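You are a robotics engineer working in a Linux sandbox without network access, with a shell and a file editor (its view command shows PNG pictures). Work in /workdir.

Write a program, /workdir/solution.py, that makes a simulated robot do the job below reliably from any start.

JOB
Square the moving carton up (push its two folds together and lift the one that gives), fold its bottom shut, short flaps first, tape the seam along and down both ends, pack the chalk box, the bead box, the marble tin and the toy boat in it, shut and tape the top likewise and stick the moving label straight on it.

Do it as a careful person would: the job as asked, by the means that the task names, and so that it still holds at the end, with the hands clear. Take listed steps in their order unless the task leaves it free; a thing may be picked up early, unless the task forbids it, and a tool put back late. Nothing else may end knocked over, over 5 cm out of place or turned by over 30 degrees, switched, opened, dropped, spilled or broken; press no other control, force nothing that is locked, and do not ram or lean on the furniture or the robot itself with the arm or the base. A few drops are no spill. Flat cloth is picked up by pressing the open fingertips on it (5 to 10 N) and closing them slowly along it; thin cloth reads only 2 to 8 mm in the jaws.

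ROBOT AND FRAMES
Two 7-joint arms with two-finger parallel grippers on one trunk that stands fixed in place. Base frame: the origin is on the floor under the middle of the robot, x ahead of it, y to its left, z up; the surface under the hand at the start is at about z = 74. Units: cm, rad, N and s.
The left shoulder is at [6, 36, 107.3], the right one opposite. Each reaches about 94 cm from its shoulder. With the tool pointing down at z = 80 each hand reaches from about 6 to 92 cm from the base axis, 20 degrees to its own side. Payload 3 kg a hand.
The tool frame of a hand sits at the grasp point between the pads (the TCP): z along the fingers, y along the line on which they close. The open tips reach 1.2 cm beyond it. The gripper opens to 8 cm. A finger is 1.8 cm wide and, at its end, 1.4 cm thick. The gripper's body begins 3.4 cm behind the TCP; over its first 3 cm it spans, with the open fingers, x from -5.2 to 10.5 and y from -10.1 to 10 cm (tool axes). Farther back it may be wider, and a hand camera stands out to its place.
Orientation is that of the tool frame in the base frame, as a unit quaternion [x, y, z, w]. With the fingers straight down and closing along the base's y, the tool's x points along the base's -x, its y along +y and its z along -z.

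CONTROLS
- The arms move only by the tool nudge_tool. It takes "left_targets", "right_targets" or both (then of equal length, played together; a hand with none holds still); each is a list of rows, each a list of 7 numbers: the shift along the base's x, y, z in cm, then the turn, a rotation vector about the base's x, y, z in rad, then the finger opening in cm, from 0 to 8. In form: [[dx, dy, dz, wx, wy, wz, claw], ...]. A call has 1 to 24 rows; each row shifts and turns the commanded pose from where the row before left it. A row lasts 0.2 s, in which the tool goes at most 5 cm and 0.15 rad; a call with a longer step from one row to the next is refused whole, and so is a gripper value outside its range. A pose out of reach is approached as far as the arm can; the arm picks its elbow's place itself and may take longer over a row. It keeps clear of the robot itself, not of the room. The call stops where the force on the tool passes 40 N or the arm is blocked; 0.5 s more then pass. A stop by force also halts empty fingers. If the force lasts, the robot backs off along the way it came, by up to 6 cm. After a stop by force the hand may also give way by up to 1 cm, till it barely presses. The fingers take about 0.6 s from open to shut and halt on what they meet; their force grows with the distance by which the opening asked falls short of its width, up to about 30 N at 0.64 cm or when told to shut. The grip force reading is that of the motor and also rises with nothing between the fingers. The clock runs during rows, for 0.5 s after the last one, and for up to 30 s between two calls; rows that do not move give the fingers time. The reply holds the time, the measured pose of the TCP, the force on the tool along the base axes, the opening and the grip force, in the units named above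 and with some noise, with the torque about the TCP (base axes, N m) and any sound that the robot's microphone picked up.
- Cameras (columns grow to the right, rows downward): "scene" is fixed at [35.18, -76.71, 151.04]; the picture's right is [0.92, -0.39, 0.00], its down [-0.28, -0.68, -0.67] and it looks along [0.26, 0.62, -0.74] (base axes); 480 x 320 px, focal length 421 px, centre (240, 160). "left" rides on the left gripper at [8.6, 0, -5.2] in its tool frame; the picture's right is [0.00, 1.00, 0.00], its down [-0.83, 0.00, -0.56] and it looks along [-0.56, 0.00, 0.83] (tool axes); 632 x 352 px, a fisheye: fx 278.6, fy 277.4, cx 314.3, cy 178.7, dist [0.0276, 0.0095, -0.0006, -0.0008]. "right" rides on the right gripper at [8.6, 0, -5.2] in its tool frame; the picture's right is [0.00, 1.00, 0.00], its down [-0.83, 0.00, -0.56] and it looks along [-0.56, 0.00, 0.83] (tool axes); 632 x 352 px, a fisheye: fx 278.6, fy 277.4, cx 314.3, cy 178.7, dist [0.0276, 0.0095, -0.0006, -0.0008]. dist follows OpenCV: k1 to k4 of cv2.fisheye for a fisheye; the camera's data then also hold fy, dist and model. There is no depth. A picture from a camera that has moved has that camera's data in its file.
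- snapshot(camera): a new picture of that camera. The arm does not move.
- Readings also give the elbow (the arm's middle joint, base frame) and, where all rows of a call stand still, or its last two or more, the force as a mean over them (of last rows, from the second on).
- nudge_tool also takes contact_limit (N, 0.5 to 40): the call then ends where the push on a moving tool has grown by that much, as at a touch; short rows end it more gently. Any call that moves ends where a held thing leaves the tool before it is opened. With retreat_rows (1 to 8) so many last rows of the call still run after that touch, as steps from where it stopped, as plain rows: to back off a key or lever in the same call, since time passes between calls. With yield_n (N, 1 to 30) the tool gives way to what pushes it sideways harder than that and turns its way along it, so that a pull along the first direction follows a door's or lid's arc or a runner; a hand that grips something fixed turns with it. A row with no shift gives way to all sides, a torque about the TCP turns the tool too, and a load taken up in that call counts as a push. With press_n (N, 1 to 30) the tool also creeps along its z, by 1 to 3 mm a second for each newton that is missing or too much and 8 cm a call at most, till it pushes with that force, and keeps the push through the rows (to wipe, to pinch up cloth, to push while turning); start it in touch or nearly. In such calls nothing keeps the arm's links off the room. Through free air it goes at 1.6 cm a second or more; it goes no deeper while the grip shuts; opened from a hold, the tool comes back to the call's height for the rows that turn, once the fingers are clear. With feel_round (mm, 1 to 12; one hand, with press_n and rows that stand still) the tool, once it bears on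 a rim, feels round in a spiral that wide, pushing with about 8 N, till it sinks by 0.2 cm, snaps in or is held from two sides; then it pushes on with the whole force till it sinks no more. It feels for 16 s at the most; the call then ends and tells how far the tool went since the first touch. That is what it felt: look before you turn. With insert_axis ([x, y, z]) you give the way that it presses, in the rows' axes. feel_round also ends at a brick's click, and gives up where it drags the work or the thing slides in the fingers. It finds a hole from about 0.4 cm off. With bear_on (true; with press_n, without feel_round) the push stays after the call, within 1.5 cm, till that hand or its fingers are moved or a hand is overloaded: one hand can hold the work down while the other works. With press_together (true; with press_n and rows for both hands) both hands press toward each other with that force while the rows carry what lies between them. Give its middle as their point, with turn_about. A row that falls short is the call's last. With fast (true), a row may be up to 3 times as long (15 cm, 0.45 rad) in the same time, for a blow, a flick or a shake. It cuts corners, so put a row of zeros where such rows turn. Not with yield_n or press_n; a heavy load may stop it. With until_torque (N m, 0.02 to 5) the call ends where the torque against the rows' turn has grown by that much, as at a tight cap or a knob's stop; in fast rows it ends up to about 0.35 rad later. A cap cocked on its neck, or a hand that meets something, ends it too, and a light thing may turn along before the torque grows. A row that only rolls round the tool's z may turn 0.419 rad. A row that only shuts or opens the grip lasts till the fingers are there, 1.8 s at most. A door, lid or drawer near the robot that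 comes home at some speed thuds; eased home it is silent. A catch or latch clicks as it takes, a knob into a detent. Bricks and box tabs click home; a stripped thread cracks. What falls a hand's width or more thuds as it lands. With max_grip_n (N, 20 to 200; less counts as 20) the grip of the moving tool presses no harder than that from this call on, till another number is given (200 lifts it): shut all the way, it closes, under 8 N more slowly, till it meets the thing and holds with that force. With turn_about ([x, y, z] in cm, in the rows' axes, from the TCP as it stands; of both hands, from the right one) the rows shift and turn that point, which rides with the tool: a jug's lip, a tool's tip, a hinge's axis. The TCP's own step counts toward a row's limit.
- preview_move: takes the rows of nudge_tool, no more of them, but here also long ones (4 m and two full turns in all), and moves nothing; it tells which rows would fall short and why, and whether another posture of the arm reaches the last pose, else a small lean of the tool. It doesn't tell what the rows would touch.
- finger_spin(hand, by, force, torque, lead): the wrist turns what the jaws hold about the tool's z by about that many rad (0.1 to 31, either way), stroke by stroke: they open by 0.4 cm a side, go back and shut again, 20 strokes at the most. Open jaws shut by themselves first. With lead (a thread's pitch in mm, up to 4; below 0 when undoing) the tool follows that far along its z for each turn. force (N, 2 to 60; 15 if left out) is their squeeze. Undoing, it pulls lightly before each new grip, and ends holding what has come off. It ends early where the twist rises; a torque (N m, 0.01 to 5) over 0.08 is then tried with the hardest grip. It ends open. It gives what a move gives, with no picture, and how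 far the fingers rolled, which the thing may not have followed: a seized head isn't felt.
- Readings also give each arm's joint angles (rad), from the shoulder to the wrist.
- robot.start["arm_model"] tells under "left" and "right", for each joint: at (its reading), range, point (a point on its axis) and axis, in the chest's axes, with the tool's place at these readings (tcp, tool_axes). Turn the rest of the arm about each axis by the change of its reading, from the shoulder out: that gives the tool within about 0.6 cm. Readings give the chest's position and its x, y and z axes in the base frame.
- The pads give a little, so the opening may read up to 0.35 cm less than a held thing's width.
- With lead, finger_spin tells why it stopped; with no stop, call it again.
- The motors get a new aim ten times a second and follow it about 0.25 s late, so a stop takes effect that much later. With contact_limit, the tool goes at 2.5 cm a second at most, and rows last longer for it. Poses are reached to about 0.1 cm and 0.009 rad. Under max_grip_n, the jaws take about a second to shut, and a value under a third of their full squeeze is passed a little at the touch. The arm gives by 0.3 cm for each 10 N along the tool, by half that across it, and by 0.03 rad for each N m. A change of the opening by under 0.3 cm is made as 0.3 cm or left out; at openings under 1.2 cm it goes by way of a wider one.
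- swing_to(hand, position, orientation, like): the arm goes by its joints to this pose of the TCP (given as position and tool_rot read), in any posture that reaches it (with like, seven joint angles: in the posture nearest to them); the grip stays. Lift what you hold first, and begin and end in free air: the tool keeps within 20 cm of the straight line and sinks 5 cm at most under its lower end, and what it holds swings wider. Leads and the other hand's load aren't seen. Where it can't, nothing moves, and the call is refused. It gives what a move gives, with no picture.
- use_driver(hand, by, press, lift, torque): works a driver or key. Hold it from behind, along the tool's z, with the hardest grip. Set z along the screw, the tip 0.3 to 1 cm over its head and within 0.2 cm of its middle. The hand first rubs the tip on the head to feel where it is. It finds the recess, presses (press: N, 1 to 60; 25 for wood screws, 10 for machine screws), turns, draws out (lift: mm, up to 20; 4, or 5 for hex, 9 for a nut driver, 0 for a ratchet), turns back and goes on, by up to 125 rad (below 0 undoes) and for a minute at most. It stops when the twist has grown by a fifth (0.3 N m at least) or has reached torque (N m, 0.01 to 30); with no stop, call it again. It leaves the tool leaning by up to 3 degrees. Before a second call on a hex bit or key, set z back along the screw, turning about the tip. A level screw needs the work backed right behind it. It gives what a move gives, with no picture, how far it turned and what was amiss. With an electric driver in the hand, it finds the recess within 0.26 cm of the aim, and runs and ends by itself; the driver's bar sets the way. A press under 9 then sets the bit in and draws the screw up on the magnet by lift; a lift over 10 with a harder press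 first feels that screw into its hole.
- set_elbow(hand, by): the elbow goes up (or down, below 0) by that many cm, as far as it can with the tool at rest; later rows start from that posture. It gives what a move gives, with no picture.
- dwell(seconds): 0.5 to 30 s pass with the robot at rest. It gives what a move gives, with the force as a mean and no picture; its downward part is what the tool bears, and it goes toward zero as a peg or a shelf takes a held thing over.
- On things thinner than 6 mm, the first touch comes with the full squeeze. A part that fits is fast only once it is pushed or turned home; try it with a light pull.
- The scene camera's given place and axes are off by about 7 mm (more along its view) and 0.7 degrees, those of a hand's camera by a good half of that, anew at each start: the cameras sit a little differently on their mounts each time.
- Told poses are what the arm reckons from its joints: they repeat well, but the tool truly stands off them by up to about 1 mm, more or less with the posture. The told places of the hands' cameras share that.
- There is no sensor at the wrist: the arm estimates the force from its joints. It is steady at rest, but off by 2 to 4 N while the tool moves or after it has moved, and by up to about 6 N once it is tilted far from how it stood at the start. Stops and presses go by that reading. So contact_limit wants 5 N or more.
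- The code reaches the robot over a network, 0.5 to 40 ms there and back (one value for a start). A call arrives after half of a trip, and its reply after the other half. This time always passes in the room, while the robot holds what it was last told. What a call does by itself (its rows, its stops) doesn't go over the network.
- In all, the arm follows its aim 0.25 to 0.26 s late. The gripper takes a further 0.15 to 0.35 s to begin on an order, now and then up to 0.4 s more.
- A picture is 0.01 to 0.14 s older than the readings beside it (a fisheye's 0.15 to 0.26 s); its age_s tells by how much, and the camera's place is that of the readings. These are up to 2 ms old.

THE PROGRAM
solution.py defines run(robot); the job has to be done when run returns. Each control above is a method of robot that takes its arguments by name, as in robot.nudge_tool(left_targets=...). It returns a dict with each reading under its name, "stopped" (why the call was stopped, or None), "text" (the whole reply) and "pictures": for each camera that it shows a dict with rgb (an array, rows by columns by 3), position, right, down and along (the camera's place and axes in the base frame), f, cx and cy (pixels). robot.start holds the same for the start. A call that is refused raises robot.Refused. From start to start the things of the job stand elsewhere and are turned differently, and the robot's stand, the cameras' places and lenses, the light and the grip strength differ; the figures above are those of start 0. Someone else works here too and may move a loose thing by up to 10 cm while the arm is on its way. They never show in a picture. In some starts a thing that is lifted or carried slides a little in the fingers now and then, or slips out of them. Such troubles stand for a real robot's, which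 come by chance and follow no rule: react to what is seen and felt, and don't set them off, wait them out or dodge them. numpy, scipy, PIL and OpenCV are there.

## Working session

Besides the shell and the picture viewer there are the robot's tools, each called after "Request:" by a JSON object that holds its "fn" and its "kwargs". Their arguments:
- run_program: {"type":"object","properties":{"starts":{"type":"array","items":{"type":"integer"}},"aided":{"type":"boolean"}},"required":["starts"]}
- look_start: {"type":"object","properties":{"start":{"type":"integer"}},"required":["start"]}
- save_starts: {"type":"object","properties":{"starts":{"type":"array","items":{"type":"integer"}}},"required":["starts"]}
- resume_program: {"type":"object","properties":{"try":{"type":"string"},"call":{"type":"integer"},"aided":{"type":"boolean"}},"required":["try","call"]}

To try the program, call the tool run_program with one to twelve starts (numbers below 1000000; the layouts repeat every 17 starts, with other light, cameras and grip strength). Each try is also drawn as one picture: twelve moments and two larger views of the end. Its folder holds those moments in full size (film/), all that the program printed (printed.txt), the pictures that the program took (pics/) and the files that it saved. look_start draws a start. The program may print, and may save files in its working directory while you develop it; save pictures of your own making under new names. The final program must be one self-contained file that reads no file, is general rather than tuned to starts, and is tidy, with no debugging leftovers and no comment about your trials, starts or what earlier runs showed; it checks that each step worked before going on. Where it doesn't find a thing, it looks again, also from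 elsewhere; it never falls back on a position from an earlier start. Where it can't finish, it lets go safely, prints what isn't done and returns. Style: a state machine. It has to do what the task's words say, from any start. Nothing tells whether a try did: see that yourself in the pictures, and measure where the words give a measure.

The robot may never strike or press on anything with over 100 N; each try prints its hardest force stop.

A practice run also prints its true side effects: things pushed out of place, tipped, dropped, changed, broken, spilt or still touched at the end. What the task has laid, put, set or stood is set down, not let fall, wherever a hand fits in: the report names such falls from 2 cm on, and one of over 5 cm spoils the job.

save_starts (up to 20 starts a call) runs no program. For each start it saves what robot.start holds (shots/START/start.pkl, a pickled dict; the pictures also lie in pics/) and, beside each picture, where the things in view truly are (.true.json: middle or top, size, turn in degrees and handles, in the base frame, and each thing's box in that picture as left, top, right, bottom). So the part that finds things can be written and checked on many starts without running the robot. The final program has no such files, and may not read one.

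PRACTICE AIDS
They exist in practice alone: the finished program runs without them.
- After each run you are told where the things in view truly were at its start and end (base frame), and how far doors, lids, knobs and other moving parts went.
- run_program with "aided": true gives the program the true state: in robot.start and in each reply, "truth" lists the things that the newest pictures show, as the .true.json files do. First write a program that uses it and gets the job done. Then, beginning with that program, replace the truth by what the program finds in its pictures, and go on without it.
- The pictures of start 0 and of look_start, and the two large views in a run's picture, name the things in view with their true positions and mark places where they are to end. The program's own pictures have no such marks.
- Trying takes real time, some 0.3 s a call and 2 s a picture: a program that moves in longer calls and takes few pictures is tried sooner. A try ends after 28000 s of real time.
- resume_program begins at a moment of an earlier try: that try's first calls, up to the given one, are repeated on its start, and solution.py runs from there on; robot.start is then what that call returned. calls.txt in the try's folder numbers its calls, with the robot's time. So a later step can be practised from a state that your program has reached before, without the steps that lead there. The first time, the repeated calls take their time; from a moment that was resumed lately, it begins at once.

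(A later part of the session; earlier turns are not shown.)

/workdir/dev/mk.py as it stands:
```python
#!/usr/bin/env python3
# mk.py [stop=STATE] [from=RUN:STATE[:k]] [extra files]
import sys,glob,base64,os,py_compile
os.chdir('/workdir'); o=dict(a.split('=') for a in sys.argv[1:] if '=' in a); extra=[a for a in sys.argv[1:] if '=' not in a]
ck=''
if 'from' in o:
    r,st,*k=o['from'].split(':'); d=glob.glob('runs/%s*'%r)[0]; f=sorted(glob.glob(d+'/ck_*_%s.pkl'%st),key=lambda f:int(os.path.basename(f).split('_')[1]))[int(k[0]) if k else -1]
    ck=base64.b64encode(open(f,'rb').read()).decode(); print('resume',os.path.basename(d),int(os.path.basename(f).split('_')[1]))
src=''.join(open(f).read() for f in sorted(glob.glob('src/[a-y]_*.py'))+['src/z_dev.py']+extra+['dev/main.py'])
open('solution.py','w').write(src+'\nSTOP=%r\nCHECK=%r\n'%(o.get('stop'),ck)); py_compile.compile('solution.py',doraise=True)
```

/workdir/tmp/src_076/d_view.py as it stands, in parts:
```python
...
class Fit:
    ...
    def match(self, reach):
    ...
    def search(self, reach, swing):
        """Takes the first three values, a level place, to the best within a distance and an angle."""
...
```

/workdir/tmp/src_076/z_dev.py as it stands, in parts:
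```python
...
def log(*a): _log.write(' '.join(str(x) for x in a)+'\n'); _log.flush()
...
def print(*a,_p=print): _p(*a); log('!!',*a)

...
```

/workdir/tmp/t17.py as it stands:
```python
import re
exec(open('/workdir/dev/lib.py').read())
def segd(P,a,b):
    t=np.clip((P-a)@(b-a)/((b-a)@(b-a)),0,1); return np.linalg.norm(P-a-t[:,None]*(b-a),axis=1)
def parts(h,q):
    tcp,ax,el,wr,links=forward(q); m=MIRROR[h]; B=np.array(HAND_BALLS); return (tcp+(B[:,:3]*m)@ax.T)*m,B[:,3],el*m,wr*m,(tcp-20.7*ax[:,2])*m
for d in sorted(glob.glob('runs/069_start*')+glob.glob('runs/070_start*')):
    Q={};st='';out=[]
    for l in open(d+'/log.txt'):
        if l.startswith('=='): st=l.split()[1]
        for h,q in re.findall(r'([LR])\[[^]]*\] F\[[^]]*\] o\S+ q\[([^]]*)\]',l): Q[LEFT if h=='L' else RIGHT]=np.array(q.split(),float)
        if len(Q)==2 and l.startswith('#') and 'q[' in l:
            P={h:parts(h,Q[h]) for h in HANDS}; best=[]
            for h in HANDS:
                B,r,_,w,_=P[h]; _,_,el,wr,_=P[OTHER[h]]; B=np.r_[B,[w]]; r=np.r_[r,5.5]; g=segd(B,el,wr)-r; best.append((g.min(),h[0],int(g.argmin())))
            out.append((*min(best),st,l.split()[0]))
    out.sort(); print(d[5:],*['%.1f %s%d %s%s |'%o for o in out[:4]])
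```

View /workdir/tmp/m.png

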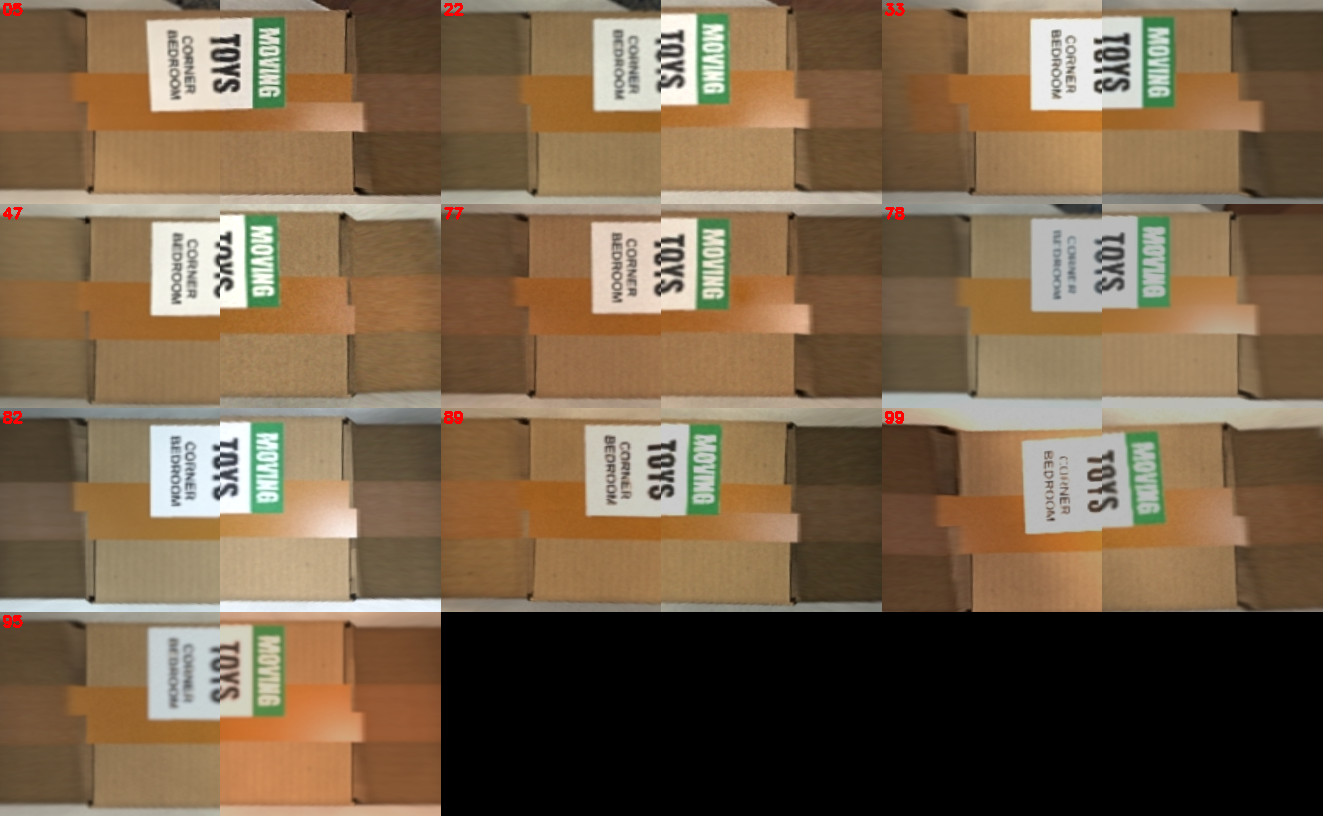

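```bash
cd /workdir; cat > dev/boxerr.py <<'E'
import sys,glob,re,ast,numpy as np
for d in sorted(glob.glob('/workdir/runs/%s_start*'%sys.argv[1])):
    L=open(d+'/log.txt').read().split('\n'); st=''; fits=[]; out=[]
    for l in L:
        if l.startswith('=='): st=l.split()[1]; fits=[]
        m=re.match(r'   fit \[([^]]*)\] (\S+)$',l)
        if m and len(m.group(1).split())==8: fits.append((float(m.group(2)),np.array(m.group(1).split(),float)))
        m=re.search(r'^   A .*\(\[([^]]*)\], (\S+), \S+\) \[([^]]*)\]',l)
        if l.startswith('   A'):
            if m and fits:
                a,v=max(fits[::-1],key=lambda f:f[0]) if len(fits)>2 else fits[-1]; c=np.array(m.group(3).split(','),float); yaw=float(m.group(2))
                if st!='square': out.append((np.hypot(*(v[:2]-c[:2])),(v[2]-yaw+90)%180-90,a,st,v[3]))
            fits=[]
    if out:
        print(d.split('/')[-1],'pos',*['%.1f %s'%(o[0],o[3]) for o in sorted(out)[-2:]],'| yaw',*['%.1f %s(%.0f)'%(o[1],o[3],o[4]) for o in sorted(out,key=lambda o:abs(o[1]))[-3:]],'| agree',*['%.2f %s'%(o[2],o[3]) for o in sorted(out,key=lambda o:o[2])[:2]])
E
python3 dev/boxerr.py 076; python3 dev/boxerr.py 070; sed -i "s#glob.glob('runs/069_start\*')+glob.glob('runs/070_start\*')#glob.glob('runs/%s_start*'%sys.argv[1])#" tmp/t17.py; python3 tmp/t17.py 076
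```

```text
076_start205 pos 0.5 check_open 0.5 check_open | yaw -0.5 spread(92) -0.5 check_open(92) -2.2 turn_over(85) | agree 0.64 fold_long 0.65 turn_over
076_start222 pos 0.4 pack_toy 0.4 fold_long | yaw 0.9 check_open(91) 1.1 check_seam(92) 1.3 check_label(91) | agree 0.62 stick_label 0.67 fold_long
076_start224 pos 0.4 check_seam 0.4 check_seam | yaw 0.7 check_seam(87) 0.7 check_seam(87) 1.1 fold_short(90) | agree 0.88 check_open 0.88 check_seam
076_start233 pos 0.6 hold_shut 0.7 hold_shut | yaw -0.8 spread(93) -0.8 pack_toy(94) 0.9 stick_label(92) | agree 0.69 stick_label 0.72 turn_over
076_start247 pos 0.5 pack_toy 0.6 pack_toy | yaw 1.2 fold_short(88) -1.2 turn_over(85) 1.2 check_label(91) | agree 0.62 fold_short 0.62 stick_label
076_start277 pos 0.5 pack_toy 0.6 fold_long | yaw 0.9 stick_label(92) 0.9 check_label(92) -1.0 spread(93) | agree 0.68 stick_label 0.70 turn_over
076_start278 pos 0.4 fold_short 0.4 fold_long | yaw -0.8 hold_shut(88) -0.9 fold_long(93) -1.8 turn_over(84) | agree 0.71 turn_over 0.72 fold_long
076_start282 pos 0.5 fold_long 0.5 stick_label | yaw -0.9 spread(93) -1.0 fold_long(94) -2.6 turn_over(83) | agree 0.67 stick_label 0.70 turn_over
076_start289 pos 0.5 fold_short 0.6 stick_label | yaw 1.0 fold_short(91) 1.5 press_label(91) -2.1 turn_over(83) | agree 0.64 fold_long 0.67 turn_over
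076_start299 pos 0.5 pack_toy 0.5 check_open | yaw 0.9 spread(92) 1.0 fold_short(93) -1.3 turn_over(86) | agree 0.62 fold_short 0.65 spread
076_start95 pos 0.5 check_label 0.5 stick_label | yaw 0.9 hold_shut(93) 0.9 stick_label(92) 1.1 pack_toy(92) | agree 0.68 stick_label 0.70 turn_over
070_start100 pos 0.5 fold_short 0.6 hold_shut | yaw 0.9 check_open(92) 1.0 press_label(92) 1.3 check_label(92) | agree 0.65 stick_label 0.67 fold_long
070_start103 pos 0.5 spread 0.7 hold_shut | yaw -1.0 pack_toy(93) 1.1 press_label(92) -1.2 pack_toy(92) | agree 0.62 stick_label 0.63 fold_short
070_start85 pos 0.6 stick_label 0.6 check_open | yaw 1.5 pack_toy(91) 1.5 pack_toy(91) -1.5 fold_long(92) | agree 0.58 put_back 0.65 fold_long
070_start87 pos 0.5 pack_toy 0.5 fold_long | yaw 1.0 check_seam(87) -1.0 pack_toy(93) 1.4 pack_toy(92) | agree 0.58 fold_long 0.66 stick_label
070_start88 pos 0.7 spread 0.8 stick_label | yaw 1.3 pack_toy(91) 1.3 pack_toy(91) -3.7 turn_over(81) | agree 0.63 fold_long 0.65 stick_label
070_start91 pos 0.6 hold_shut 0.6 pack_toy | yaw -1.0 spread(92) 1.1 hold_shut(87) -1.2 turn_over(85) | agree 0.67 fold_short 0.68 stick_label
070_start94 pos 0.5 turn_over 0.7 check_open | yaw 1.0 pack_toy(92) 1.1 pack_toy(92) -2.0 turn_over(85) | agree 0.66 spread 0.66 stick_label
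070_start96 pos 0.4 stick_label 0.4 turn_over | yaw -0.6 pack_toy(93) 0.6 fold_long(91) -1.0 pack_toy(93) | agree 0.61 turn_over 0.66 stick_label
070_start99 pos 0.6 check_seam 0.9 fold_short | yaw 1.2 check_seam(91) 1.3 stick_label(92) 1.7 pack_toy(91) | agree 0.63 stick_label 0.64 turn_over
076_start205 9.2 r0 tape#455 | 9.4 r0 tape#460 | 9.4 r0 tape#459 | 9.5 r0 tape#458 |
076_start222 9.6 r0 tape#449 | 9.7 r0 tape#447 | 9.8 r0 tape#446 | 10.0 r0 tape#451 |
076_start224 12.3 l8 fold_short#118 | 12.4 l8 fold_short#119 | 15.0 r4 tape#183 | 18.0 r1 tape#202 |
076_start232 11.5 l9 survey#63 | 12.1 l0 survey#67 | 13.4 l9 survey#61 | 13.6 l0 survey#56 |
076_start233 13.0 l8 fold_short#114 | 13.4 l8 fold_short#113 | 13.7 l8 fold_short#387 | 14.0 l8 fold_short#388 |
076_start247 11.9 l8 place_flat#33 | 11.9 l8 place_flat#32 | 12.1 l9 stand_up#71 | 12.8 l8 place_flat#31 |
076_start277 13.1 l8 fold_short#115 | 13.3 l8 fold_short#116 | 13.9 l8 fold_short#394 | 14.1 l8 fold_short#395 |
076_start278 13.2 l8 fold_short#121 | 13.6 l8 fold_short#120 | 14.2 l8 fold_short#400 | 14.4 l8 fold_short#401 |
076_start282 13.1 l8 fold_short#121 | 13.2 l8 fold_short#122 | 13.6 l8 fold_short#406 | 13.8 l8 fold_short#407 |
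076_start289 13.4 l8 fold_short#114 | 13.8 l8 fold_short#113 | 14.5 l8 fold_short#391 | 15.0 l8 fold_short#392 |
076_start299 12.9 l8 fold_short#121 | 13.6 l8 fold_short#122 | 14.1 l8 fold_short#444 | 14.5 l8 fold_short#445 |
076_start95 13.3 l8 fold_short#118 | 13.3 l8 fold_short#119 | 14.3 l8 fold_short#407 | 14.6 l8 fold_short#408 |
```

```bash
cd /workdir; python3 dev/mk.py; python3 dev/names.py solution.py
```

```text
undefined set()
no attr {'__dict__'}
unused {'time', 'json', 'run', 'row', 'sys'}
```

Request:
{"fn": "run_program", "kwargs": {"starts": [300,301,302,303,304,305,306,307,308,309,310,311], "aided": true}}

```text
start 300: the program ran to its end; ended at 713 s after 540 calls; force stops 0; side effects: none; picture: runs/077_start300/film.png
truly, at the start (base frame, cm): moving carton middle [61.1, -1.2, 74.2], turned -90.0 degrees; chalk box middle [52.5, 17.3, 76.4], turned -3.0 degrees; moving carton inside top [56.6, -1.1, 81.8], turned -90.0 degrees; bead box middle [73.5, 26.0, 76.8], turned -3.0 degrees; marble tin middle [63.3, 25.6, 76.8], turned -90.0 degrees; toy boat middle [68.1, 17.0, 77.0], turned -4.0 degrees; moving label middle [68.7, -52.1, 82.6], turned -93.0 degrees; moving carton back wall middle [61.0, -16.2, 75.1], turned to 178.0 degrees (shut 90.0, open 0.0); red tape gun middle [62.3, -35.4, 78.0], turned -3.0 degrees; moving carton back top flap middle [69.9, -16.2, 75.1], turned to 0.0 degrees (shut 90.0, open 0.0); moving carton back bottom flap middle [52.1, -16.1, 75.1], turned to 0.0 degrees (shut 90.0, open 0.0); small yellow play board middle [62.0, 27.0, 74.5], turned -90.0 degrees; moving carton front top flap middle [69.9, -1.2, 74.2], turned to 0.0 degrees (shut 90.0, open 0.0); moving carton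 front bottom flap middle [52.2, -1.1, 74.2], turned to 0.0 degrees (shut 90.0, open 0.0); moving carton left wall middle [61.1, 2.3, 74.8], turned to 2.0 degrees (shut 90.0, open 0.0); moving carton left bottom flap middle [52.6, 2.4, 74.8], turned to 0.0 degrees (shut 90.0, open 0.0)
truly, at the end (base frame, cm): moving carton middle [64.1, -7.1, 79.2], turned -60.0 degrees; moving label middle [54.8, -13.3, 84.6], turned 30.0 degrees; moving carton left top flap middle [54.1, -4.8, 83.9], turned to 89.8 degrees (shut 90.0, open 0.0); moving carton right top flap middle [61.2, -17.7, 83.9], turned to 89.8 degrees (shut 90.0, open 0.0); moving carton front top flap middle [60.8, -9.0, 84.3], turned to 90.2 degrees (shut 90.0, open 0.0); moving carton back top flap middle [54.5, -13.5, 84.4], turned to 89.6 degrees (shut 90.0, open 0.0); moving carton right wall middle [63.3, -20.9, 79.3], turned to 87.5 degrees (shut 90.0, open 0.0); moving carton left wall middle [52.0, -1.6, 79.3], turned to 87.5 degrees (shut 90.0, open 0.0); moving carton back wall middle [51.2, -15.4, 79.3], turned to 92.5 degrees (shut 90.0, open 0.0); red tape gun middle [62.2, -35.5, 78.0], turned -3.0 degrees; small brown play board middle [62.2, -44.0, 74.5], turned -92.0 degrees; label feeder middle [71.4, -52.2, 78.8], turned -92.0 degrees
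truly, parts that move: moving carton back wall turns from 90 (shut) to 0 (open) degrees: 178 at the start, 83.8 to 178 on the way, 92.5 at the end; moving carton back top flap turns from 90 (shut) to 0 (open) degrees: 0 at the start, -126 to 89.7 on the way, 89.6 at the end; moving carton back bottom flap turns from 90 (shut) to 0 (open) degrees: 0 at the start, -27.8 to 89.9 on the way, 89.9 at the end; moving carton front top flap turns from 90 (shut) to 0 (open) degrees: 0 at the start, -123.3 to 90.3 on the way, 90.2 at the end; moving carton front bottom flap turns from 90 (shut) to 0 (open) degrees: 0 at the start, -27.7 to 89.9 on the way, 89.9 at the end; moving carton left wall turns from 90 (shut) to 0 (open) degrees: 2 at the start, 2 to 96.3 on the way, 87.5 at the end; moving carton left bottom flap turns from 90 (shut) to 0 (open) degrees: 0 at the start, 0 to 96.1 on the way, 89.7 at the end; moving carton left top flap turns from 90 (shut) to 0 (open) degrees: 0 at the start, -122.2 to 92 on the way, 89.8 at the end

start 301: the program ran to its end; ended at 707 s after 543 calls; force stops 0; side effects: none; picture: runs/077_start301/film.png
truly, at the start (base frame, cm): moving carton middle [56.5, 1.2, 74.2], turned -95.0 degrees; chalk box middle [52.5, 22.3, 76.4], turned -3.0 degrees; moving carton inside top [52.0, 1.6, 81.8], turned -95.0 degrees; bead box middle [73.5, 31.0, 76.8], turned -3.0 degrees; marble tin middle [63.3, 30.6, 76.8], turned -90.0 degrees; toy boat middle [68.1, 22.0, 77.0], turned -4.0 degrees; moving label middle [69.9, -49.1, 82.6], turned -88.0 degrees; small yellow play board middle [62.0, 32.0, 74.5], turned -90.0 degrees; moving carton left wall middle [56.8, 4.7, 74.8], turned to 2.0 degrees (shut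 90.0, open 0.0); moving carton left bottom flap middle [48.3, 5.5, 74.8], turned to 0.0 degrees (shut 90.0, open 0.0); moving carton back top flap middle [64.0, -14.5, 75.1], turned to 0.0 degrees (shut 90.0, open 0.0); moving carton back wall middle [55.1, -13.7, 75.1], turned to 178.0 degrees (shut 90.0, open 0.0); moving carton left top flap middle [65.2, 4.0, 74.8], turned to 0.0 degrees (shut 90.0, open 0.0); red tape gun middle [62.3, -33.0, 78.0], turned 2.0 degrees; moving carton right wall middle [54.8, -17.2, 74.4], turned to 2.0 degrees (shut 90.0, open 0.0); moving carton front bottom flap middle [47.6, 2.0, 74.2], turned to 0.0 degrees (shut 90.0, open 0.0)
truly, at the end (base frame, cm): moving carton middle [64.1, -4.7, 79.2], turned -59.0 degrees; moving label middle [54.9, -10.8, 84.6], turned 32.0 degrees; moving carton right top flap middle [61.4, -15.3, 84.0], turned to 89.8 degrees (shut 90.0, open 0.0); moving carton left top flap middle [54.0, -2.6, 84.0], turned to 89.8 degrees (shut 90.0, open 0.0); moving carton back top flap middle [54.6, -11.2, 84.4], turned to 89.8 degrees (shut 90.0, open 0.0); moving carton front top flap middle [60.8, -6.7, 84.3], turned to 90.1 degrees (shut 90.0, open 0.0); moving carton right wall middle [63.5, -18.5, 79.3], turned to 87.5 degrees (shut 90.0, open 0.0); moving carton left wall middle [51.8, 0.6, 79.3], turned to 87.5 degrees (shut 90.0, open 0.0); moving carton back wall middle [51.3, -13.2, 79.3], turned to 92.5 degrees (shut 90.0, open 0.0); red tape gun middle [61.8, -32.8, 78.0], turned 1.0 degrees; small brown play board middle [62.8, -41.5, 74.5], turned -88.0 degrees; label feeder middle [72.7, -49.0, 78.8], turned -88.0 degrees; moving carton leaflet middle [93.3, 0.6, 87.3], turned -94.0 degrees
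truly, parts that move: moving carton left wall turns from 90 (shut) to 0 (open) degrees: 2 at the start, 2 to 102.2 on the way, 87.5 at the end; moving carton left bottom flap turns from 90 (shut) to 0 (open) degrees: 0 at the start, -1.4 to 97.1 on the way, 89.7 at the end; moving carton back top flap turns from 90 (shut) to 0 (open) degrees: 0 at the start, -126.4 to 89.9 on the way, 89.8 at the end; moving carton back wall turns from 90 (shut) to 0 (open) degrees: 178 at the start, 77.8 to 178 on the way, 92.5 at the end; moving carton left top flap turns from 90 (shut) to 0 (open) degrees: 0 at the start, -122.6 to 93.6 on the way, 89.8 at the end; moving carton right wall turns from 90 (shut) to 0 (open) degrees: 2 at the start, 2 to 102.2 on the way, 87.5 at the end; moving carton front bottom flap turns from 90 (shut) to 0 (open) degrees: 0 at the start, -28.4 to 89.7 on the way, 89.7 at the end; moving carton front top flap turns from 90 (shut) to 0 (open) degrees: 0 at the start, -124.9 to 90.3 on the way, 90.1 at the end

start 302: the program ran to its end; ended at 730 s after 555 calls; force stops 0; side effects: none; picture: runs/077_start302/film.png
truly, at the start (base frame, cm): moving carton middle [62.3, 4.7, 74.2], turned -114.0 degrees; chalk box middle [50.0, 27.3, 76.4], turned -3.0 degrees; moving carton inside top [58.3, 6.6, 81.8], turned -114.0 degrees; bead box middle [71.0, 35.9, 76.8], turned -3.0 degrees; marble tin middle [60.8, 35.6, 76.8], turned -90.0 degrees; toy boat middle [65.6, 26.9, 77.0], turned -4.0 degrees; moving label middle [72.4, -49.0, 82.6], turned -82.0 degrees; moving carton back wall middle [56.2, -9.0, 75.1], turned to 178.0 degrees (shut 90.0, open 0.0); moving carton back bottom flap middle [48.1, -5.3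, 75.1], turned to 0.0 degrees (shut 90.0, open 0.0); moving carton right bottom flap middle [47.0, -8.7, 74.4], turned to -0.0 degrees (shut 90.0, open 0.0); moving carton back top flap middle [64.3, -12.6, 75.1], turned to 0.0 degrees (shut 90.0, open 0.0); moving carton front bottom flap middle [54.2, 8.4, 74.2], turned to 0.0 degrees (shut 90.0, open 0.0); moving carton left wall middle [63.8, 7.9, 74.8], turned to 2.0 degrees (shut 90.0, open 0.0); moving carton front top flap middle [70.4, 1.1, 74.2], turned to 0.0 degrees (shut 90.0, open 0.0); moving carton left bottom flap middle [56.0, 11.4, 74.8], turned to 0.0 degrees (shut 90.0, open 0.0); moving carton left top flap middle [71.5, 4.5, 74.8], turned to 0.0 degrees (shut 90.0, open 0.0)
truly, at the end (base frame, cm): moving carton middle [64.0, 0.3, 79.2], turned -55.0 degrees; moving label middle [55.5, -6.7, 84.5], turned 35.0 degrees; moving carton right top flap middle [62.0, -10.5, 83.9], turned to 89.8 degrees (shut 90.0, open 0.0); moving carton left top flap middle [53.8, 1.8, 83.9], turned to 89.8 degrees (shut 90.0, open 0.0); moving carton back top flap middle [55.0, -6.8, 84.3], turned to 90.1 degrees (shut 90.0, open 0.0); moving carton front top flap middle [60.9, -1.9, 84.3], turned to 90.2 degrees (shut 90.0, open 0.0); moving carton right wall middle [64.3, -13.6, 79.2], turned to 87.4 degrees (shut 90.0, open 0.0); moving carton left wall middle [51.5, 4.8, 79.2], turned to 87.4 degrees (shut 90.0, open 0.0); moving carton back wall middle [51.8, -9.0, 79.2], turned to 92.6 degrees (shut 90.0, open 0.0); red tape gun middle [62.8, -33.8, 78.0], turned 9.0 degrees; small brown play board middle [64.4, -42.2, 74.5], turned -82.0 degrees
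truly, parts that move: moving carton back wall turns from 90 (shut) to 0 (open) degrees: 178 at the start, 75.5 to 178 on the way, 92.6 at the end; moving carton back bottom flap turns from 90 (shut) to 0 (open) degrees: 0 at the start, -27 to 90.2 on the way, 90 at the end; moving carton right bottom flap turns from 90 (shut) to 0 (open) degrees: -0 at the start, -1.4 to 96.5 on the way, 89.7 at the end; moving carton back top flap turns from 90 (shut) to 0 (open) degrees: 0 at the start, -127 to 90.3 on the way, 90.1 at the end; moving carton front bottom flap turns from 90 (shut) to 0 (open) degrees: 0 at the start, -28.8 to 90.2 on the way, 90 at the end; moving carton left wall turns from 90 (shut) to 0 (open) degrees: 2 at the start, 2 to 104.5 on the way, 87.4 at the end; moving carton front top flap turns from 90 (shut) to 0 (open) degrees: 0 at the start, -123.4 to 90.3 on the way, 90.2 at the end; moving carton left bottom flap turns from 90 (shut) to 0 (open) degrees: 0 at the start, -1.5 to 97.6 on the way, 89.7 at the end

start 303: the program ran to its end; ended at 710 s after 541 calls; force stops 0; side effects: none; picture: runs/077_start303/film.png
truly, at the start (base frame, cm): moving carton middle [60.6, -2.2, 74.2], turned -93.0 degrees; chalk box middle [52.5, 17.3, 76.4], turned -3.0 degrees; moving carton inside top [56.1, -2.0, 81.8], turned -93.0 degrees; bead box middle [73.5, 26.0, 76.8], turned -3.0 degrees; marble tin middle [63.3, 25.6, 76.8], turned -90.0 degrees; toy boat middle [68.1, 17.0, 77.0], turned -4.0 degrees; moving label middle [70.8, -53.3, 82.6], turned -94.0 degrees; moving carton back bottom flap middle [50.8, -16.7, 75.1], turned to 0.0 degrees (shut 90.0, open 0.0); moving carton back wall middle [59.7, -17.2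, 75.1], turned to 178.0 degrees (shut 90.0, open 0.0); small yellow play board middle [62.0, 27.0, 74.5], turned -90.0 degrees; moving carton back top flap middle [68.6, -17.7, 75.1], turned to 0.0 degrees (shut 90.0, open 0.0); moving carton front bottom flap middle [51.7, -1.7, 74.2], turned to 0.0 degrees (shut 90.0, open 0.0); moving carton left bottom flap middle [52.3, 1.8, 74.8], turned to 0.0 degrees (shut 90.0, open 0.0); red tape gun middle [64.9, -36.5, 78.0], turned -4.0 degrees; moving carton left wall middle [60.8, 1.3, 74.8], turned to 2.0 degrees (shut 90.0, open 0.0); moving carton front top flap middle [69.4, -2.7, 74.2], turned to 0.0 degrees (shut 90.0, open 0.0)
truly, at the end (base frame, cm): moving carton middle [65.1, -7.5, 79.2], turned -62.0 degrees; moving label middle [55.5, -13.2, 84.5], turned 28.0 degrees; moving carton right top flap middle [61.9, -18.0, 83.9], turned to 89.7 degrees (shut 90.0, open 0.0); moving carton left top flap middle [55.1, -4.9, 83.9], turned to 89.7 degrees (shut 90.0, open 0.0); moving carton back top flap middle [55.2, -13.6, 84.3], turned to 89.8 degrees (shut 90.0, open 0.0); moving carton front top flap middle [61.7, -9.3, 84.3], turned to 89.9 degrees (shut 90.0, open 0.0); moving carton right wall middle [63.8, -21.3, 79.2], turned to 87.5 degrees (shut 90.0, open 0.0); moving carton left wall middle [53.1, -1.6, 79.2], turned to 87.5 degrees (shut 90.0, open 0.0); moving carton back wall middle [51.9, -15.4, 79.2], turned to 92.5 degrees (shut 90.0, open 0.0); red tape gun middle [64.6, -36.0, 78.0], turned -3.0 degrees; small brown play board middle [64.5, -45.1, 74.5], turned -94.0 degrees; label feeder middle [73.5, -53.5, 78.8], turned -94.0 degrees; moving carton leaflet middle [94.4, 0.8, 87.3],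 turned -80.0 degrees
truly, parts that move: moving carton back bottom flap turns from 90 (shut) to 0 (open) degrees: 0 at the start, -28.5 to 90.3 on the way, 90 at the end; moving carton back wall turns from 90 (shut) to 0 (open) degrees: 178 at the start, 89.8 to 178 on the way, 92.5 at the end; moving carton back top flap turns from 90 (shut) to 0 (open) degrees: 0 at the start, -127.1 to 89.9 on the way, 89.8 at the end; moving carton front bottom flap turns from 90 (shut) to 0 (open) degrees: 0 at the start, -27.6 to 90.3 on the way, 90 at the end; moving carton left bottom flap turns from 90 (shut) to 0 (open) degrees: 0 at the start, -0.5 to 97.1 on the way, 89.7 at the end; moving carton left wall turns from 90 (shut) to 0 (open) degrees: 2 at the start, 2 to 90.2 on the way, 87.5 at the end; moving carton front top flap turns from 90 (shut) to 0 (open) degrees: 0 at the start, -122.3 to 90 on the way, 89.9 at the end; moving carton left top flap turns from 90 (shut) to 0 (open) degrees: 0 at the start, -122.1 to 100.1 on the way, 89.7 at the end

start 304: the program ran to its end; ended at 704 s after 537 calls; force stops 0; side effects: none; picture: runs/077_start304/film.png
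truly, at the start (base frame, cm): moving carton middle [61.0, 2.5, 74.2], turned -90.0 degrees; chalk box middle [51.3, 43.5, 76.4], turned -89.0 degrees; moving carton inside top [56.5, 2.5, 81.8], turned -90.0 degrees; bead box middle [61.5, 23.2, 76.8], turned -89.0 degrees; marble tin middle [60.4, 33.3, 76.8], turned -176.0 degrees; toy boat middle [52.1, 27.9, 77.0], turned -90.0 degrees; moving label middle [71.2, -46.3, 82.6], turned -86.0 degrees; moving carton back bottom flap middle [52.1, -12.5, 75.1], turned to 0.0 degrees (shut 90.0, open 0.0); moving carton right bottom flap middle [52.5, -16.0, 74.4], turned to -0.0 degrees (shut 90.0, open 0.0); moving carton front bottom flap middle [52.1, 2.5, 74.2], turned to 0.0 degrees (shut 90.0, open 0.0); moving carton back wall middle [61.0, -12.5, 75.1], turned to 178.0 degrees (shut 90.0, open 0.0); moving carton left bottom flap middle [52.5, 6.0, 74.8], turned to 0.0 degrees (shut 90.0, open 0.0); small yellow play board middle [61.7, 34.7, 74.5], turned -176.0 degrees; moving carton right wall middle [61.0, -16.0, 74.4], turned to 2.0 degrees (shut 90.0, open 0.0); moving carton left wall middle [61.0, 6.0, 74.8], turned to 2.0 degrees (shut 90.0, open 0.0); moving carton back top flap middle [69.9, -12.5, 75.1], turned to 0.0 degrees (shut 90.0, open 0.0)
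truly, at the end (base frame, cm): moving carton middle [64.6, -2.0, 79.2], turned -56.0 degrees; moving label middle [55.9, -9.0, 84.5], turned 34.0 degrees; moving carton left top flap middle [54.4, -0.4, 83.9], turned to 89.7 degrees (shut 90.0, open 0.0); moving carton right top flap middle [62.4, -12.8, 83.9], turned to 89.7 degrees (shut 90.0, open 0.0); moving carton front top flap middle [61.4, -4.2, 84.3], turned to 90.0 degrees (shut 90.0, open 0.0); moving carton back top flap middle [55.4, -9.0, 84.3], turned to 89.7 degrees (shut 90.0, open 0.0); moving carton left wall middle [52.1, 2.6, 79.2], turned to 87.5 degrees (shut 90.0, open 0.0); moving carton right wall middle [64.7, -15.9, 79.2], turned to 87.5 degrees (shut 90.0, open 0.0); moving carton back wall middle [52.2, -11.2, 79.2], turned to 92.5 degrees (shut 90.0, open 0.0); red tape gun middle [62.8, -30.2, 78.0], turned 5.0 degrees; small brown play board middle [63.6, -39.1, 74.5], turned -86.0 degrees; label feeder middle [73.8, -46.1, 78.8], turned -86.0 degrees; moving carton leaflet middle [94.4, 2.3, 87.3], turned -81.0 degrees
truly, parts that move: moving carton back bottom flap turns from 90 (shut) to 0 (open) degrees: 0 at the start, -27.9 to 90.1 on the way, 90 at the end; moving carton right bottom flap turns from 90 (shut) to 0 (open) degrees: -0 at the start, -1.4 to 96.3 on the way, 89.7 at the end; moving carton front bottom flap turns from 90 (shut) to 0 (open) degrees: 0 at the start, -27.7 to 90 on the way, 90 at the end; moving carton back wall turns from 90 (shut) to 0 (open) degrees: 178 at the start, 78.7 to 178 on the way, 92.5 at the end; moving carton left bottom flap turns from 90 (shut) to 0 (open) degrees: 0 at the start, -0.4 to 95.3 on the way, 89.7 at the end; moving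 carton right wall turns from 90 (shut) to 0 (open) degrees: 2 at the start, 2 to 101.3 on the way, 87.5 at the end; moving carton left wall turns from 90 (shut) to 0 (open) degrees: 2 at the start, 2 to 101.3 on the way, 87.5 at the end; moving carton back top flap turns from 90 (shut) to 0 (open) degrees: 0 at the start, -126.1 to 89.9 on the way, 89.7 at the end

start 305: the program ran to its end; ended at 699 s after 533 calls; force stops 0; side effects: none; picture: runs/077_start305/film.png
truly, at the start (base frame, cm): moving carton middle [56.6, 13.8, 74.2], turned -81.0 degrees; chalk box middle [52.4, 35.1, 76.4], turned -3.0 degrees; moving carton inside top [52.1, 13.1, 81.8], turned -81.0 degrees; bead box middle [73.3, 44.0, 76.8], turned -3.0 degrees; marble tin middle [63.1, 43.5, 76.8], turned -90.0 degrees; toy boat middle [68.0, 35.0, 77.0], turned -4.0 degrees; moving label middle [69.0, -36.6, 82.6], turned -90.0 degrees; moving carton back top flap middle [67.6, 0.4, 75.1], turned to 0.0 degrees (shut 90.0, open 0.0); moving carton back wall middle [58.9, -1.0, 75.1], turned to 178.0 degrees (shut 90.0, open 0.0); moving carton back bottom flap middle [50.1, -2.4, 75.1], turned to 0.0 degrees (shut 90.0, open 0.0); red tape gun middle [61.8, -20.3, 78.0], turned 0.0 degrees; moving carton front top flap middle [65.3, 15.2, 74.2], turned to 0.0 degrees (shut 90.0, open 0.0); moving carton left top flap middle [64.4, 18.6, 74.8], turned to 0.0 degrees (shut 90.0, open 0.0); moving carton left wall middle [56.0, 17.3, 74.8], turned to 2.0 degrees (shut 90.0, open 0.0); moving carton front bottom flap middle [47.8, 12.5, 74.2], turned to 0.0 degrees (shut 90.0, open 0.0); moving carton left bottom flap middle [47.6, 16.0, 74.8], turned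 to 0.0 degrees (shut 90.0, open 0.0)
truly, at the end (base frame, cm): moving carton middle [63.5, 8.7, 79.2], turned -49.0 degrees; moving label middle [55.5, 1.1, 84.5], turned 41.0 degrees; moving carton right top flap middle [62.6, -2.2, 83.9], turned to 89.7 degrees (shut 90.0, open 0.0); moving carton left top flap middle [53.2, 9.1, 83.9], turned to 89.7 degrees (shut 90.0, open 0.0); moving carton back top flap middle [55.2, 0.7, 84.3], turned to 89.7 degrees (shut 90.0, open 0.0); moving carton front top flap middle [60.6, 6.2, 84.3], turned to 89.9 degrees (shut 90.0, open 0.0); moving carton right wall middle [65.2, -5.0, 79.2], turned to 87.5 degrees (shut 90.0, open 0.0); moving carton left wall middle [50.6, 11.9, 79.2], turned to 87.5 degrees (shut 90.0, open 0.0); moving carton back wall middle [52.3, -1.8, 79.2], turned to 92.5 degrees (shut 90.0, open 0.0); red tape gun middle [61.5, -20.4, 78.0], turned 0.0 degrees; small brown play board middle [62.0, -28.8, 74.5], turned -90.0 degrees; label feeder middle [71.6, -36.6, 78.8], turned -90.0 degrees
truly, parts that move: moving carton back top flap turns from 90 (shut) to 0 (open) degrees: 0 at the start, -125.7 to 89.8 on the way, 89.7 at the end; moving carton back wall turns from 90 (shut) to 0 (open) degrees: 178 at the start, 73.9 to 178 on the way, 92.5 at the end; moving carton back bottom flap turns from 90 (shut) to 0 (open) degrees: 0 at the start, -24.9 to 90.3 on the way, 90 at the end; moving carton front top flap turns from 90 (shut) to 0 (open) degrees: 0 at the start, -123.6 to 90 on the way, 89.9 at the end; moving carton left top flap turns from 90 (shut) to 0 (open) degrees: 0 at the start, -122.1 to 91.2 on the way, 89.7 at the end; moving carton left wall turns from 90 (shut) to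 0 (open) degrees: 2 at the start, 2 to 106.1 on the way, 87.5 at the end; moving carton front bottom flap turns from 90 (shut) to 0 (open) degrees: 0 at the start, -23.9 to 90.2 on the way, 90 at the end; moving carton left bottom flap turns from 90 (shut) to 0 (open) degrees: 0 at the start, 0 to 91.2 on the way, 89.7 at the end

start 306: the program ran to its end; ended at 715 s after 548 calls; force stops 0; side effects: none; picture: runs/077_start306/film.png
truly, at the start (base frame, cm): moving carton middle [61.4, -2.2, 74.2], turned -95.0 degrees; chalk box middle [51.7, 17.0, 76.4], turned -4.0 degrees; moving carton inside top [56.9, -1.8, 81.8], turned -95.0 degrees; bead box middle [72.8, 25.5, 76.8], turned -4.0 degrees; marble tin middle [62.6, 25.2, 76.8], turned -91.0 degrees; toy boat middle [67.3, 16.6, 77.0], turned -5.0 degrees; moving label middle [68.9, -52.4, 82.6], turned -91.0 degrees; small yellow play board middle [61.4, 26.6, 74.5], turned -91.0 degrees; moving carton back bottom flap middle [51.1, -16.3, 75.1], turned to 0.0 degrees (shut 90.0, open 0.0); moving carton right bottom flap middle [51.2, -19.8, 74.4], turned to -0.0 degrees (shut 90.0, open 0.0); moving carton back wall middle [60.0, -17.1, 75.1], turned to 178.0 degrees (shut 90.0, open 0.0); moving carton right wall middle [59.6, -20.7, 74.4], turned to 2.0 degrees (shut 90.0, open 0.0); red tape gun middle [62.2, -35.9, 78.0], turned -1.0 degrees; tennis ball middle [86.0, 42.9, 77.3], turned 94.0 degrees; moving carton back top flap middle [68.8, -18.0, 75.1], turned to 0.0 degrees (shut 90.0, open 0.0); moving carton left wall middle [61.7, 1.3, 74.8], turned to 2.0 degrees (shut 90.0, open 0.0)
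truly, at the end (base frame, cm): moving carton middle [64.0, -7.2, 79.2], turned -60.0 degrees; moving label middle [55.0, -13.2, 84.7], turned 30.0 degrees; moving carton right top flap middle [61.1, -17.7, 83.9], turned to 89.6 degrees (shut 90.0, open 0.0); moving carton left top flap middle [53.9, -4.9, 83.9], turned to 89.6 degrees (shut 90.0, open 0.0); moving carton back top flap middle [54.3, -13.5, 84.5], turned to 87.7 degrees (shut 90.0, open 0.0); moving carton front top flap middle [60.7, -9.1, 84.4], turned to 88.5 degrees (shut 90.0, open 0.0); moving carton right wall middle [63.1, -21.0, 79.2], turned to 87.8 degrees (shut 90.0, open 0.0); moving carton left wall middle [51.9, -1.6, 79.2], turned to 87.8 degrees (shut 90.0, open 0.0); moving carton back wall middle [51.0, -15.4, 79.2], turned to 92.2 degrees (shut 90.0, open 0.0); red tape gun middle [61.9, -35.7, 78.0], turned -3.0 degrees; small brown play board middle [62.1, -44.4, 74.5], turned -91.0 degrees; moving carton leaflet middle [97.1, -12.1, 87.3], turned -85.0 degrees; label feeder middle [71.5, -52.5, 78.8], turned -91.0 degrees
truly, parts that move: moving carton back bottom flap turns from 90 (shut) to 0 (open) degrees: 0 at the start, -29.1 to 90.3 on the way, 90 at the end; moving carton right bottom flap turns from 90 (shut) to 0 (open) degrees: -0 at the start, -1 to 96.8 on the way, 89.7 at the end; moving carton back wall turns from 90 (shut) to 0 (open) degrees: 178 at the start, 85 to 178 on the way, 92.2 at the end; moving carton right wall turns from 90 (shut) to 0 (open) degrees: 2 at the start, 2 to 95 on the way, 87.8 at the end; moving carton back top flap turns from 90 (shut) to 0 (open) degrees: 0 at the start, -126.2 to 87.9 on the way, 87.7 at the end; moving carton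 left wall turns from 90 (shut) to 0 (open) degrees: 2 at the start, 2 to 95.1 on the way, 87.8 at the end; moving carton front bottom flap turns from 90 (shut) to 0 (open) degrees: 0 at the start, -28.3 to 90 on the way, 90 at the end; moving carton left bottom flap turns from 90 (shut) to 0 (open) degrees: 0 at the start, -0.8 to 96.7 on the way, 89.7 at the end

start 307: the program ran to its end; ended at 862 s after 671 calls; force stops 0; side effects: none; picture: runs/077_start307/film.png
truly, at the start (base frame, cm): moving carton middle [67.8, -7.1, 74.2], turned -84.0 degrees; chalk box middle [78.0, 14.8, 76.4], turned 77.0 degrees; moving carton inside top [63.4, -7.5, 81.8], turned -84.0 degrees; bead box middle [72.9, 36.9, 76.8], turned 77.0 degrees; marble tin middle [71.6, 26.8, 76.8], turned -10.0 degrees; toy boat middle [80.9, 30.1, 77.0], turned 76.0 degrees; moving label middle [80.7, -58.0, 82.6], turned -90.0 degrees; moving carton back bottom flap middle [60.5, -22.9, 75.1], turned to 0.0 degrees (shut 90.0, open 0.0); moving carton back wall middle [69.4, -22.0, 75.1], turned to 178.0 degrees (shut 90.0, open 0.0); moving carton front bottom flap middle [59.0, -8.0, 74.2], turned to 0.0 degrees (shut 90.0, open 0.0); moving carton left bottom flap middle [59.0, -4.5, 74.8], turned to 0.0 degrees (shut 90.0, open 0.0); moving carton back top flap middle [78.2, -21.1, 75.1], turned to 0.0 degrees (shut 90.0, open 0.0); moving carton left wall middle [67.5, -3.6, 74.8], turned to 2.0 degrees (shut 90.0, open 0.0); moving carton front top flap middle [76.7, -6.2, 74.2], turned to 0.0 degrees (shut 90.0, open 0.0); moving carton left top flap middle [75.9, -2.7, 74.8], turned to 0.0 degrees (shut 90.0, open 0.0); red tape gun middle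 [73.6, -41.6, 78.0], turned 0.0 degrees
truly, at the end (base frame, cm): moving carton middle [71.2, -9.0, 79.2], turned -63.0 degrees; moving label middle [61.8, -14.7, 84.8], turned 27.0 degrees; moving carton right top flap middle [67.8, -19.4, 83.9], turned to 89.6 degrees (shut 90.0, open 0.0); moving carton left top flap middle [61.3, -6.2, 83.9], turned to 89.6 degrees (shut 90.0, open 0.0); moving carton back top flap middle [61.2, -14.9, 84.6], turned to 86.3 degrees (shut 90.0, open 0.0); moving carton front top flap middle [67.9, -10.8, 84.6], turned to 86.1 degrees (shut 90.0, open 0.0); moving carton left wall middle [59.4, -2.9, 79.2], turned to 87.5 degrees (shut 90.0, open 0.0); moving carton right wall middle [69.6, -22.8, 79.2], turned to 87.5 degrees (shut 90.0, open 0.0); moving carton back wall middle [57.9, -16.6, 79.2], turned to 92.5 degrees (shut 90.0, open 0.0); red tape gun middle [73.8, -40.5, 78.0], turned 0.0 degrees
truly, parts that move: moving carton back bottom flap turns from 90 (shut) to 0 (open) degrees: 0 at the start, -29.5 to 90 on the way, 90 at the end; moving carton back wall turns from 90 (shut) to 0 (open) degrees: 178 at the start, 77.7 to 178 on the way, 92.5 at the end; moving carton front bottom flap turns from 90 (shut) to 0 (open) degrees: 0 at the start, -27.6 to 90 on the way, 90 at the end; moving carton left bottom flap turns from 90 (shut) to 0 (open) degrees: 0 at the start, 0 to 97.4 on the way, 89.7 at the end; moving carton back top flap turns from 90 (shut) to 0 (open) degrees: 0 at the start, -127.6 to 87 on the way, 86.3 at the end; moving carton left wall turns from 90 (shut) to 0 (open) degrees: 2 at the start, 2 to 102.3 on the way, 87.5 at the end; moving carton front top flap turns from 90 (shut) to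 0 (open) degrees: 0 at the start, -122.6 to 86.4 on the way, 86.1 at the end; moving carton left top flap turns from 90 (shut) to 0 (open) degrees: 0 at the start, -120.7 to 91.1 on the way, 89.6 at the end
No tape is seen on the carton's left end
In tape: the right arm cannot follow the seam
In return_gun: the tape gun is not back in its place
No tape is seen on the carton's left end
Not done: shutting and taping the top

start 308: the program ran to its end; ended at 760 s after 597 calls; force stops 0; side effects: none; picture: runs/077_start308/film.png
truly, at the start (base frame, cm): moving carton middle [48.2, 5.6, 74.2], turned -72.0 degrees; chalk box middle [42.5, 29.0, 76.4], turned -4.0 degrees; moving carton inside top [43.9, 4.2, 81.8], turned -72.0 degrees; bead box middle [63.6, 37.4, 76.8], turned -4.0 degrees; marble tin middle [53.4, 37.1, 76.8], turned -91.0 degrees; toy boat middle [58.1, 28.5, 77.0], turned -5.0 degrees; moving label middle [63.1, -44.9, 82.6], turned -87.0 degrees; moving carton back wall middle [52.8, -8.7, 75.1], turned to 178.0 degrees (shut 90.0, open 0.0); moving carton back bottom flap middle [44.4, -11.4, 75.1], turned to 0.0 degrees (shut 90.0, open 0.0); small yellow play board middle [52.1, 38.6, 74.5], turned -91.0 degrees; moving carton back top flap middle [61.3, -5.9, 75.1], turned to 0.0 degrees (shut 90.0, open 0.0); moving carton front bottom flap middle [39.7, 2.8, 74.2], turned to 0.0 degrees (shut 90.0, open 0.0); moving carton left wall middle [47.1, 8.9, 74.8], turned to 2.0 degrees (shut 90.0, open 0.0); moving carton left bottom flap middle [39.0, 6.3, 74.8], turned to 0.0 degrees (shut 90.0, open 0.0); moving carton front top flap middle [56.6, 8.3, 74.2], turned to 0.0 degrees (shut 90.0, open 0.0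); red tape gun middle [55.0, -29.0, 78.0], turned 3.0 degrees
truly, at the end (base frame, cm): moving carton middle [63.6, 0.6, 79.2], turned -55.0 degrees; moving label middle [54.9, -6.3, 84.7], turned 35.0 degrees; moving carton right top flap middle [61.6, -10.2, 83.9], turned to 89.6 degrees (shut 90.0, open 0.0); moving carton left top flap middle [53.3, 2.0, 83.9], turned to 89.7 degrees (shut 90.0, open 0.0); moving carton back top flap middle [54.5, -6.6, 84.4], turned to 87.9 degrees (shut 90.0, open 0.0); moving carton front top flap middle [60.4, -1.6, 84.4], turned to 88.4 degrees (shut 90.0, open 0.0); moving carton right wall middle [63.9, -13.2, 79.2], turned to 87.4 degrees (shut 90.0, open 0.0); moving carton left wall middle [51.0, 5.0, 79.2], turned to 87.4 degrees (shut 90.0, open 0.0); moving carton back wall middle [51.4, -8.8, 79.2], turned to 92.6 degrees (shut 90.0, open 0.0); red tape gun middle [54.9, -28.6, 78.0], turned 4.0 degrees; small brown play board middle [55.7, -37.5, 74.5], turned -87.0 degrees; moving carton leaflet middle [92.0, 5.7, 87.3], turned -98.0 degrees; label feeder middle [65.8, -44.7, 78.8], turned -87.0 degrees
truly, parts that move: moving carton back wall turns from 90 (shut) to 0 (open) degrees: 178 at the start, 76.3 to 178 on the way, 92.6 at the end; moving carton back bottom flap turns from 90 (shut) to 0 (open) degrees: 0 at the start, -27 to 90 on the way, 90 at the end; moving carton back top flap turns from 90 (shut) to 0 (open) degrees: 0 at the start, -125.4 to 88 on the way, 87.9 at the end; moving carton front bottom flap turns from 90 (shut) to 0 (open) degrees: 0 at the start, -27.7 to 90 on the way, 90 at the end; moving carton left wall turns from 90 (shut) to 0 (open) degrees: 2 at the start, 2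 to 103.7 on the way, 87.4 at the end; moving carton left bottom flap turns from 90 (shut) to 0 (open) degrees: 0 at the start, -0.1 to 95.5 on the way, 89.7 at the end; moving carton front top flap turns from 90 (shut) to 0 (open) degrees: 0 at the start, -126.4 to 88.5 on the way, 88.4 at the end; moving carton left top flap turns from 90 (shut) to 0 (open) degrees: 0 at the start, -124.7 to 90.6 on the way, 89.7 at the end
In turn_over: a move ended early (out of reach)
In turn_over: a move ended early (out of reach)
In take_toy: a move ended early (stopped in row 8 (left hand): the force on the tool changed by as much as was asked; the commanded pose now lies on the row's line, as far along as the tool got)

start 309: the program ran to its end; ended at 113 s after 97 calls; force stops 0; side effects: none; picture: runs/077_start309/film.png
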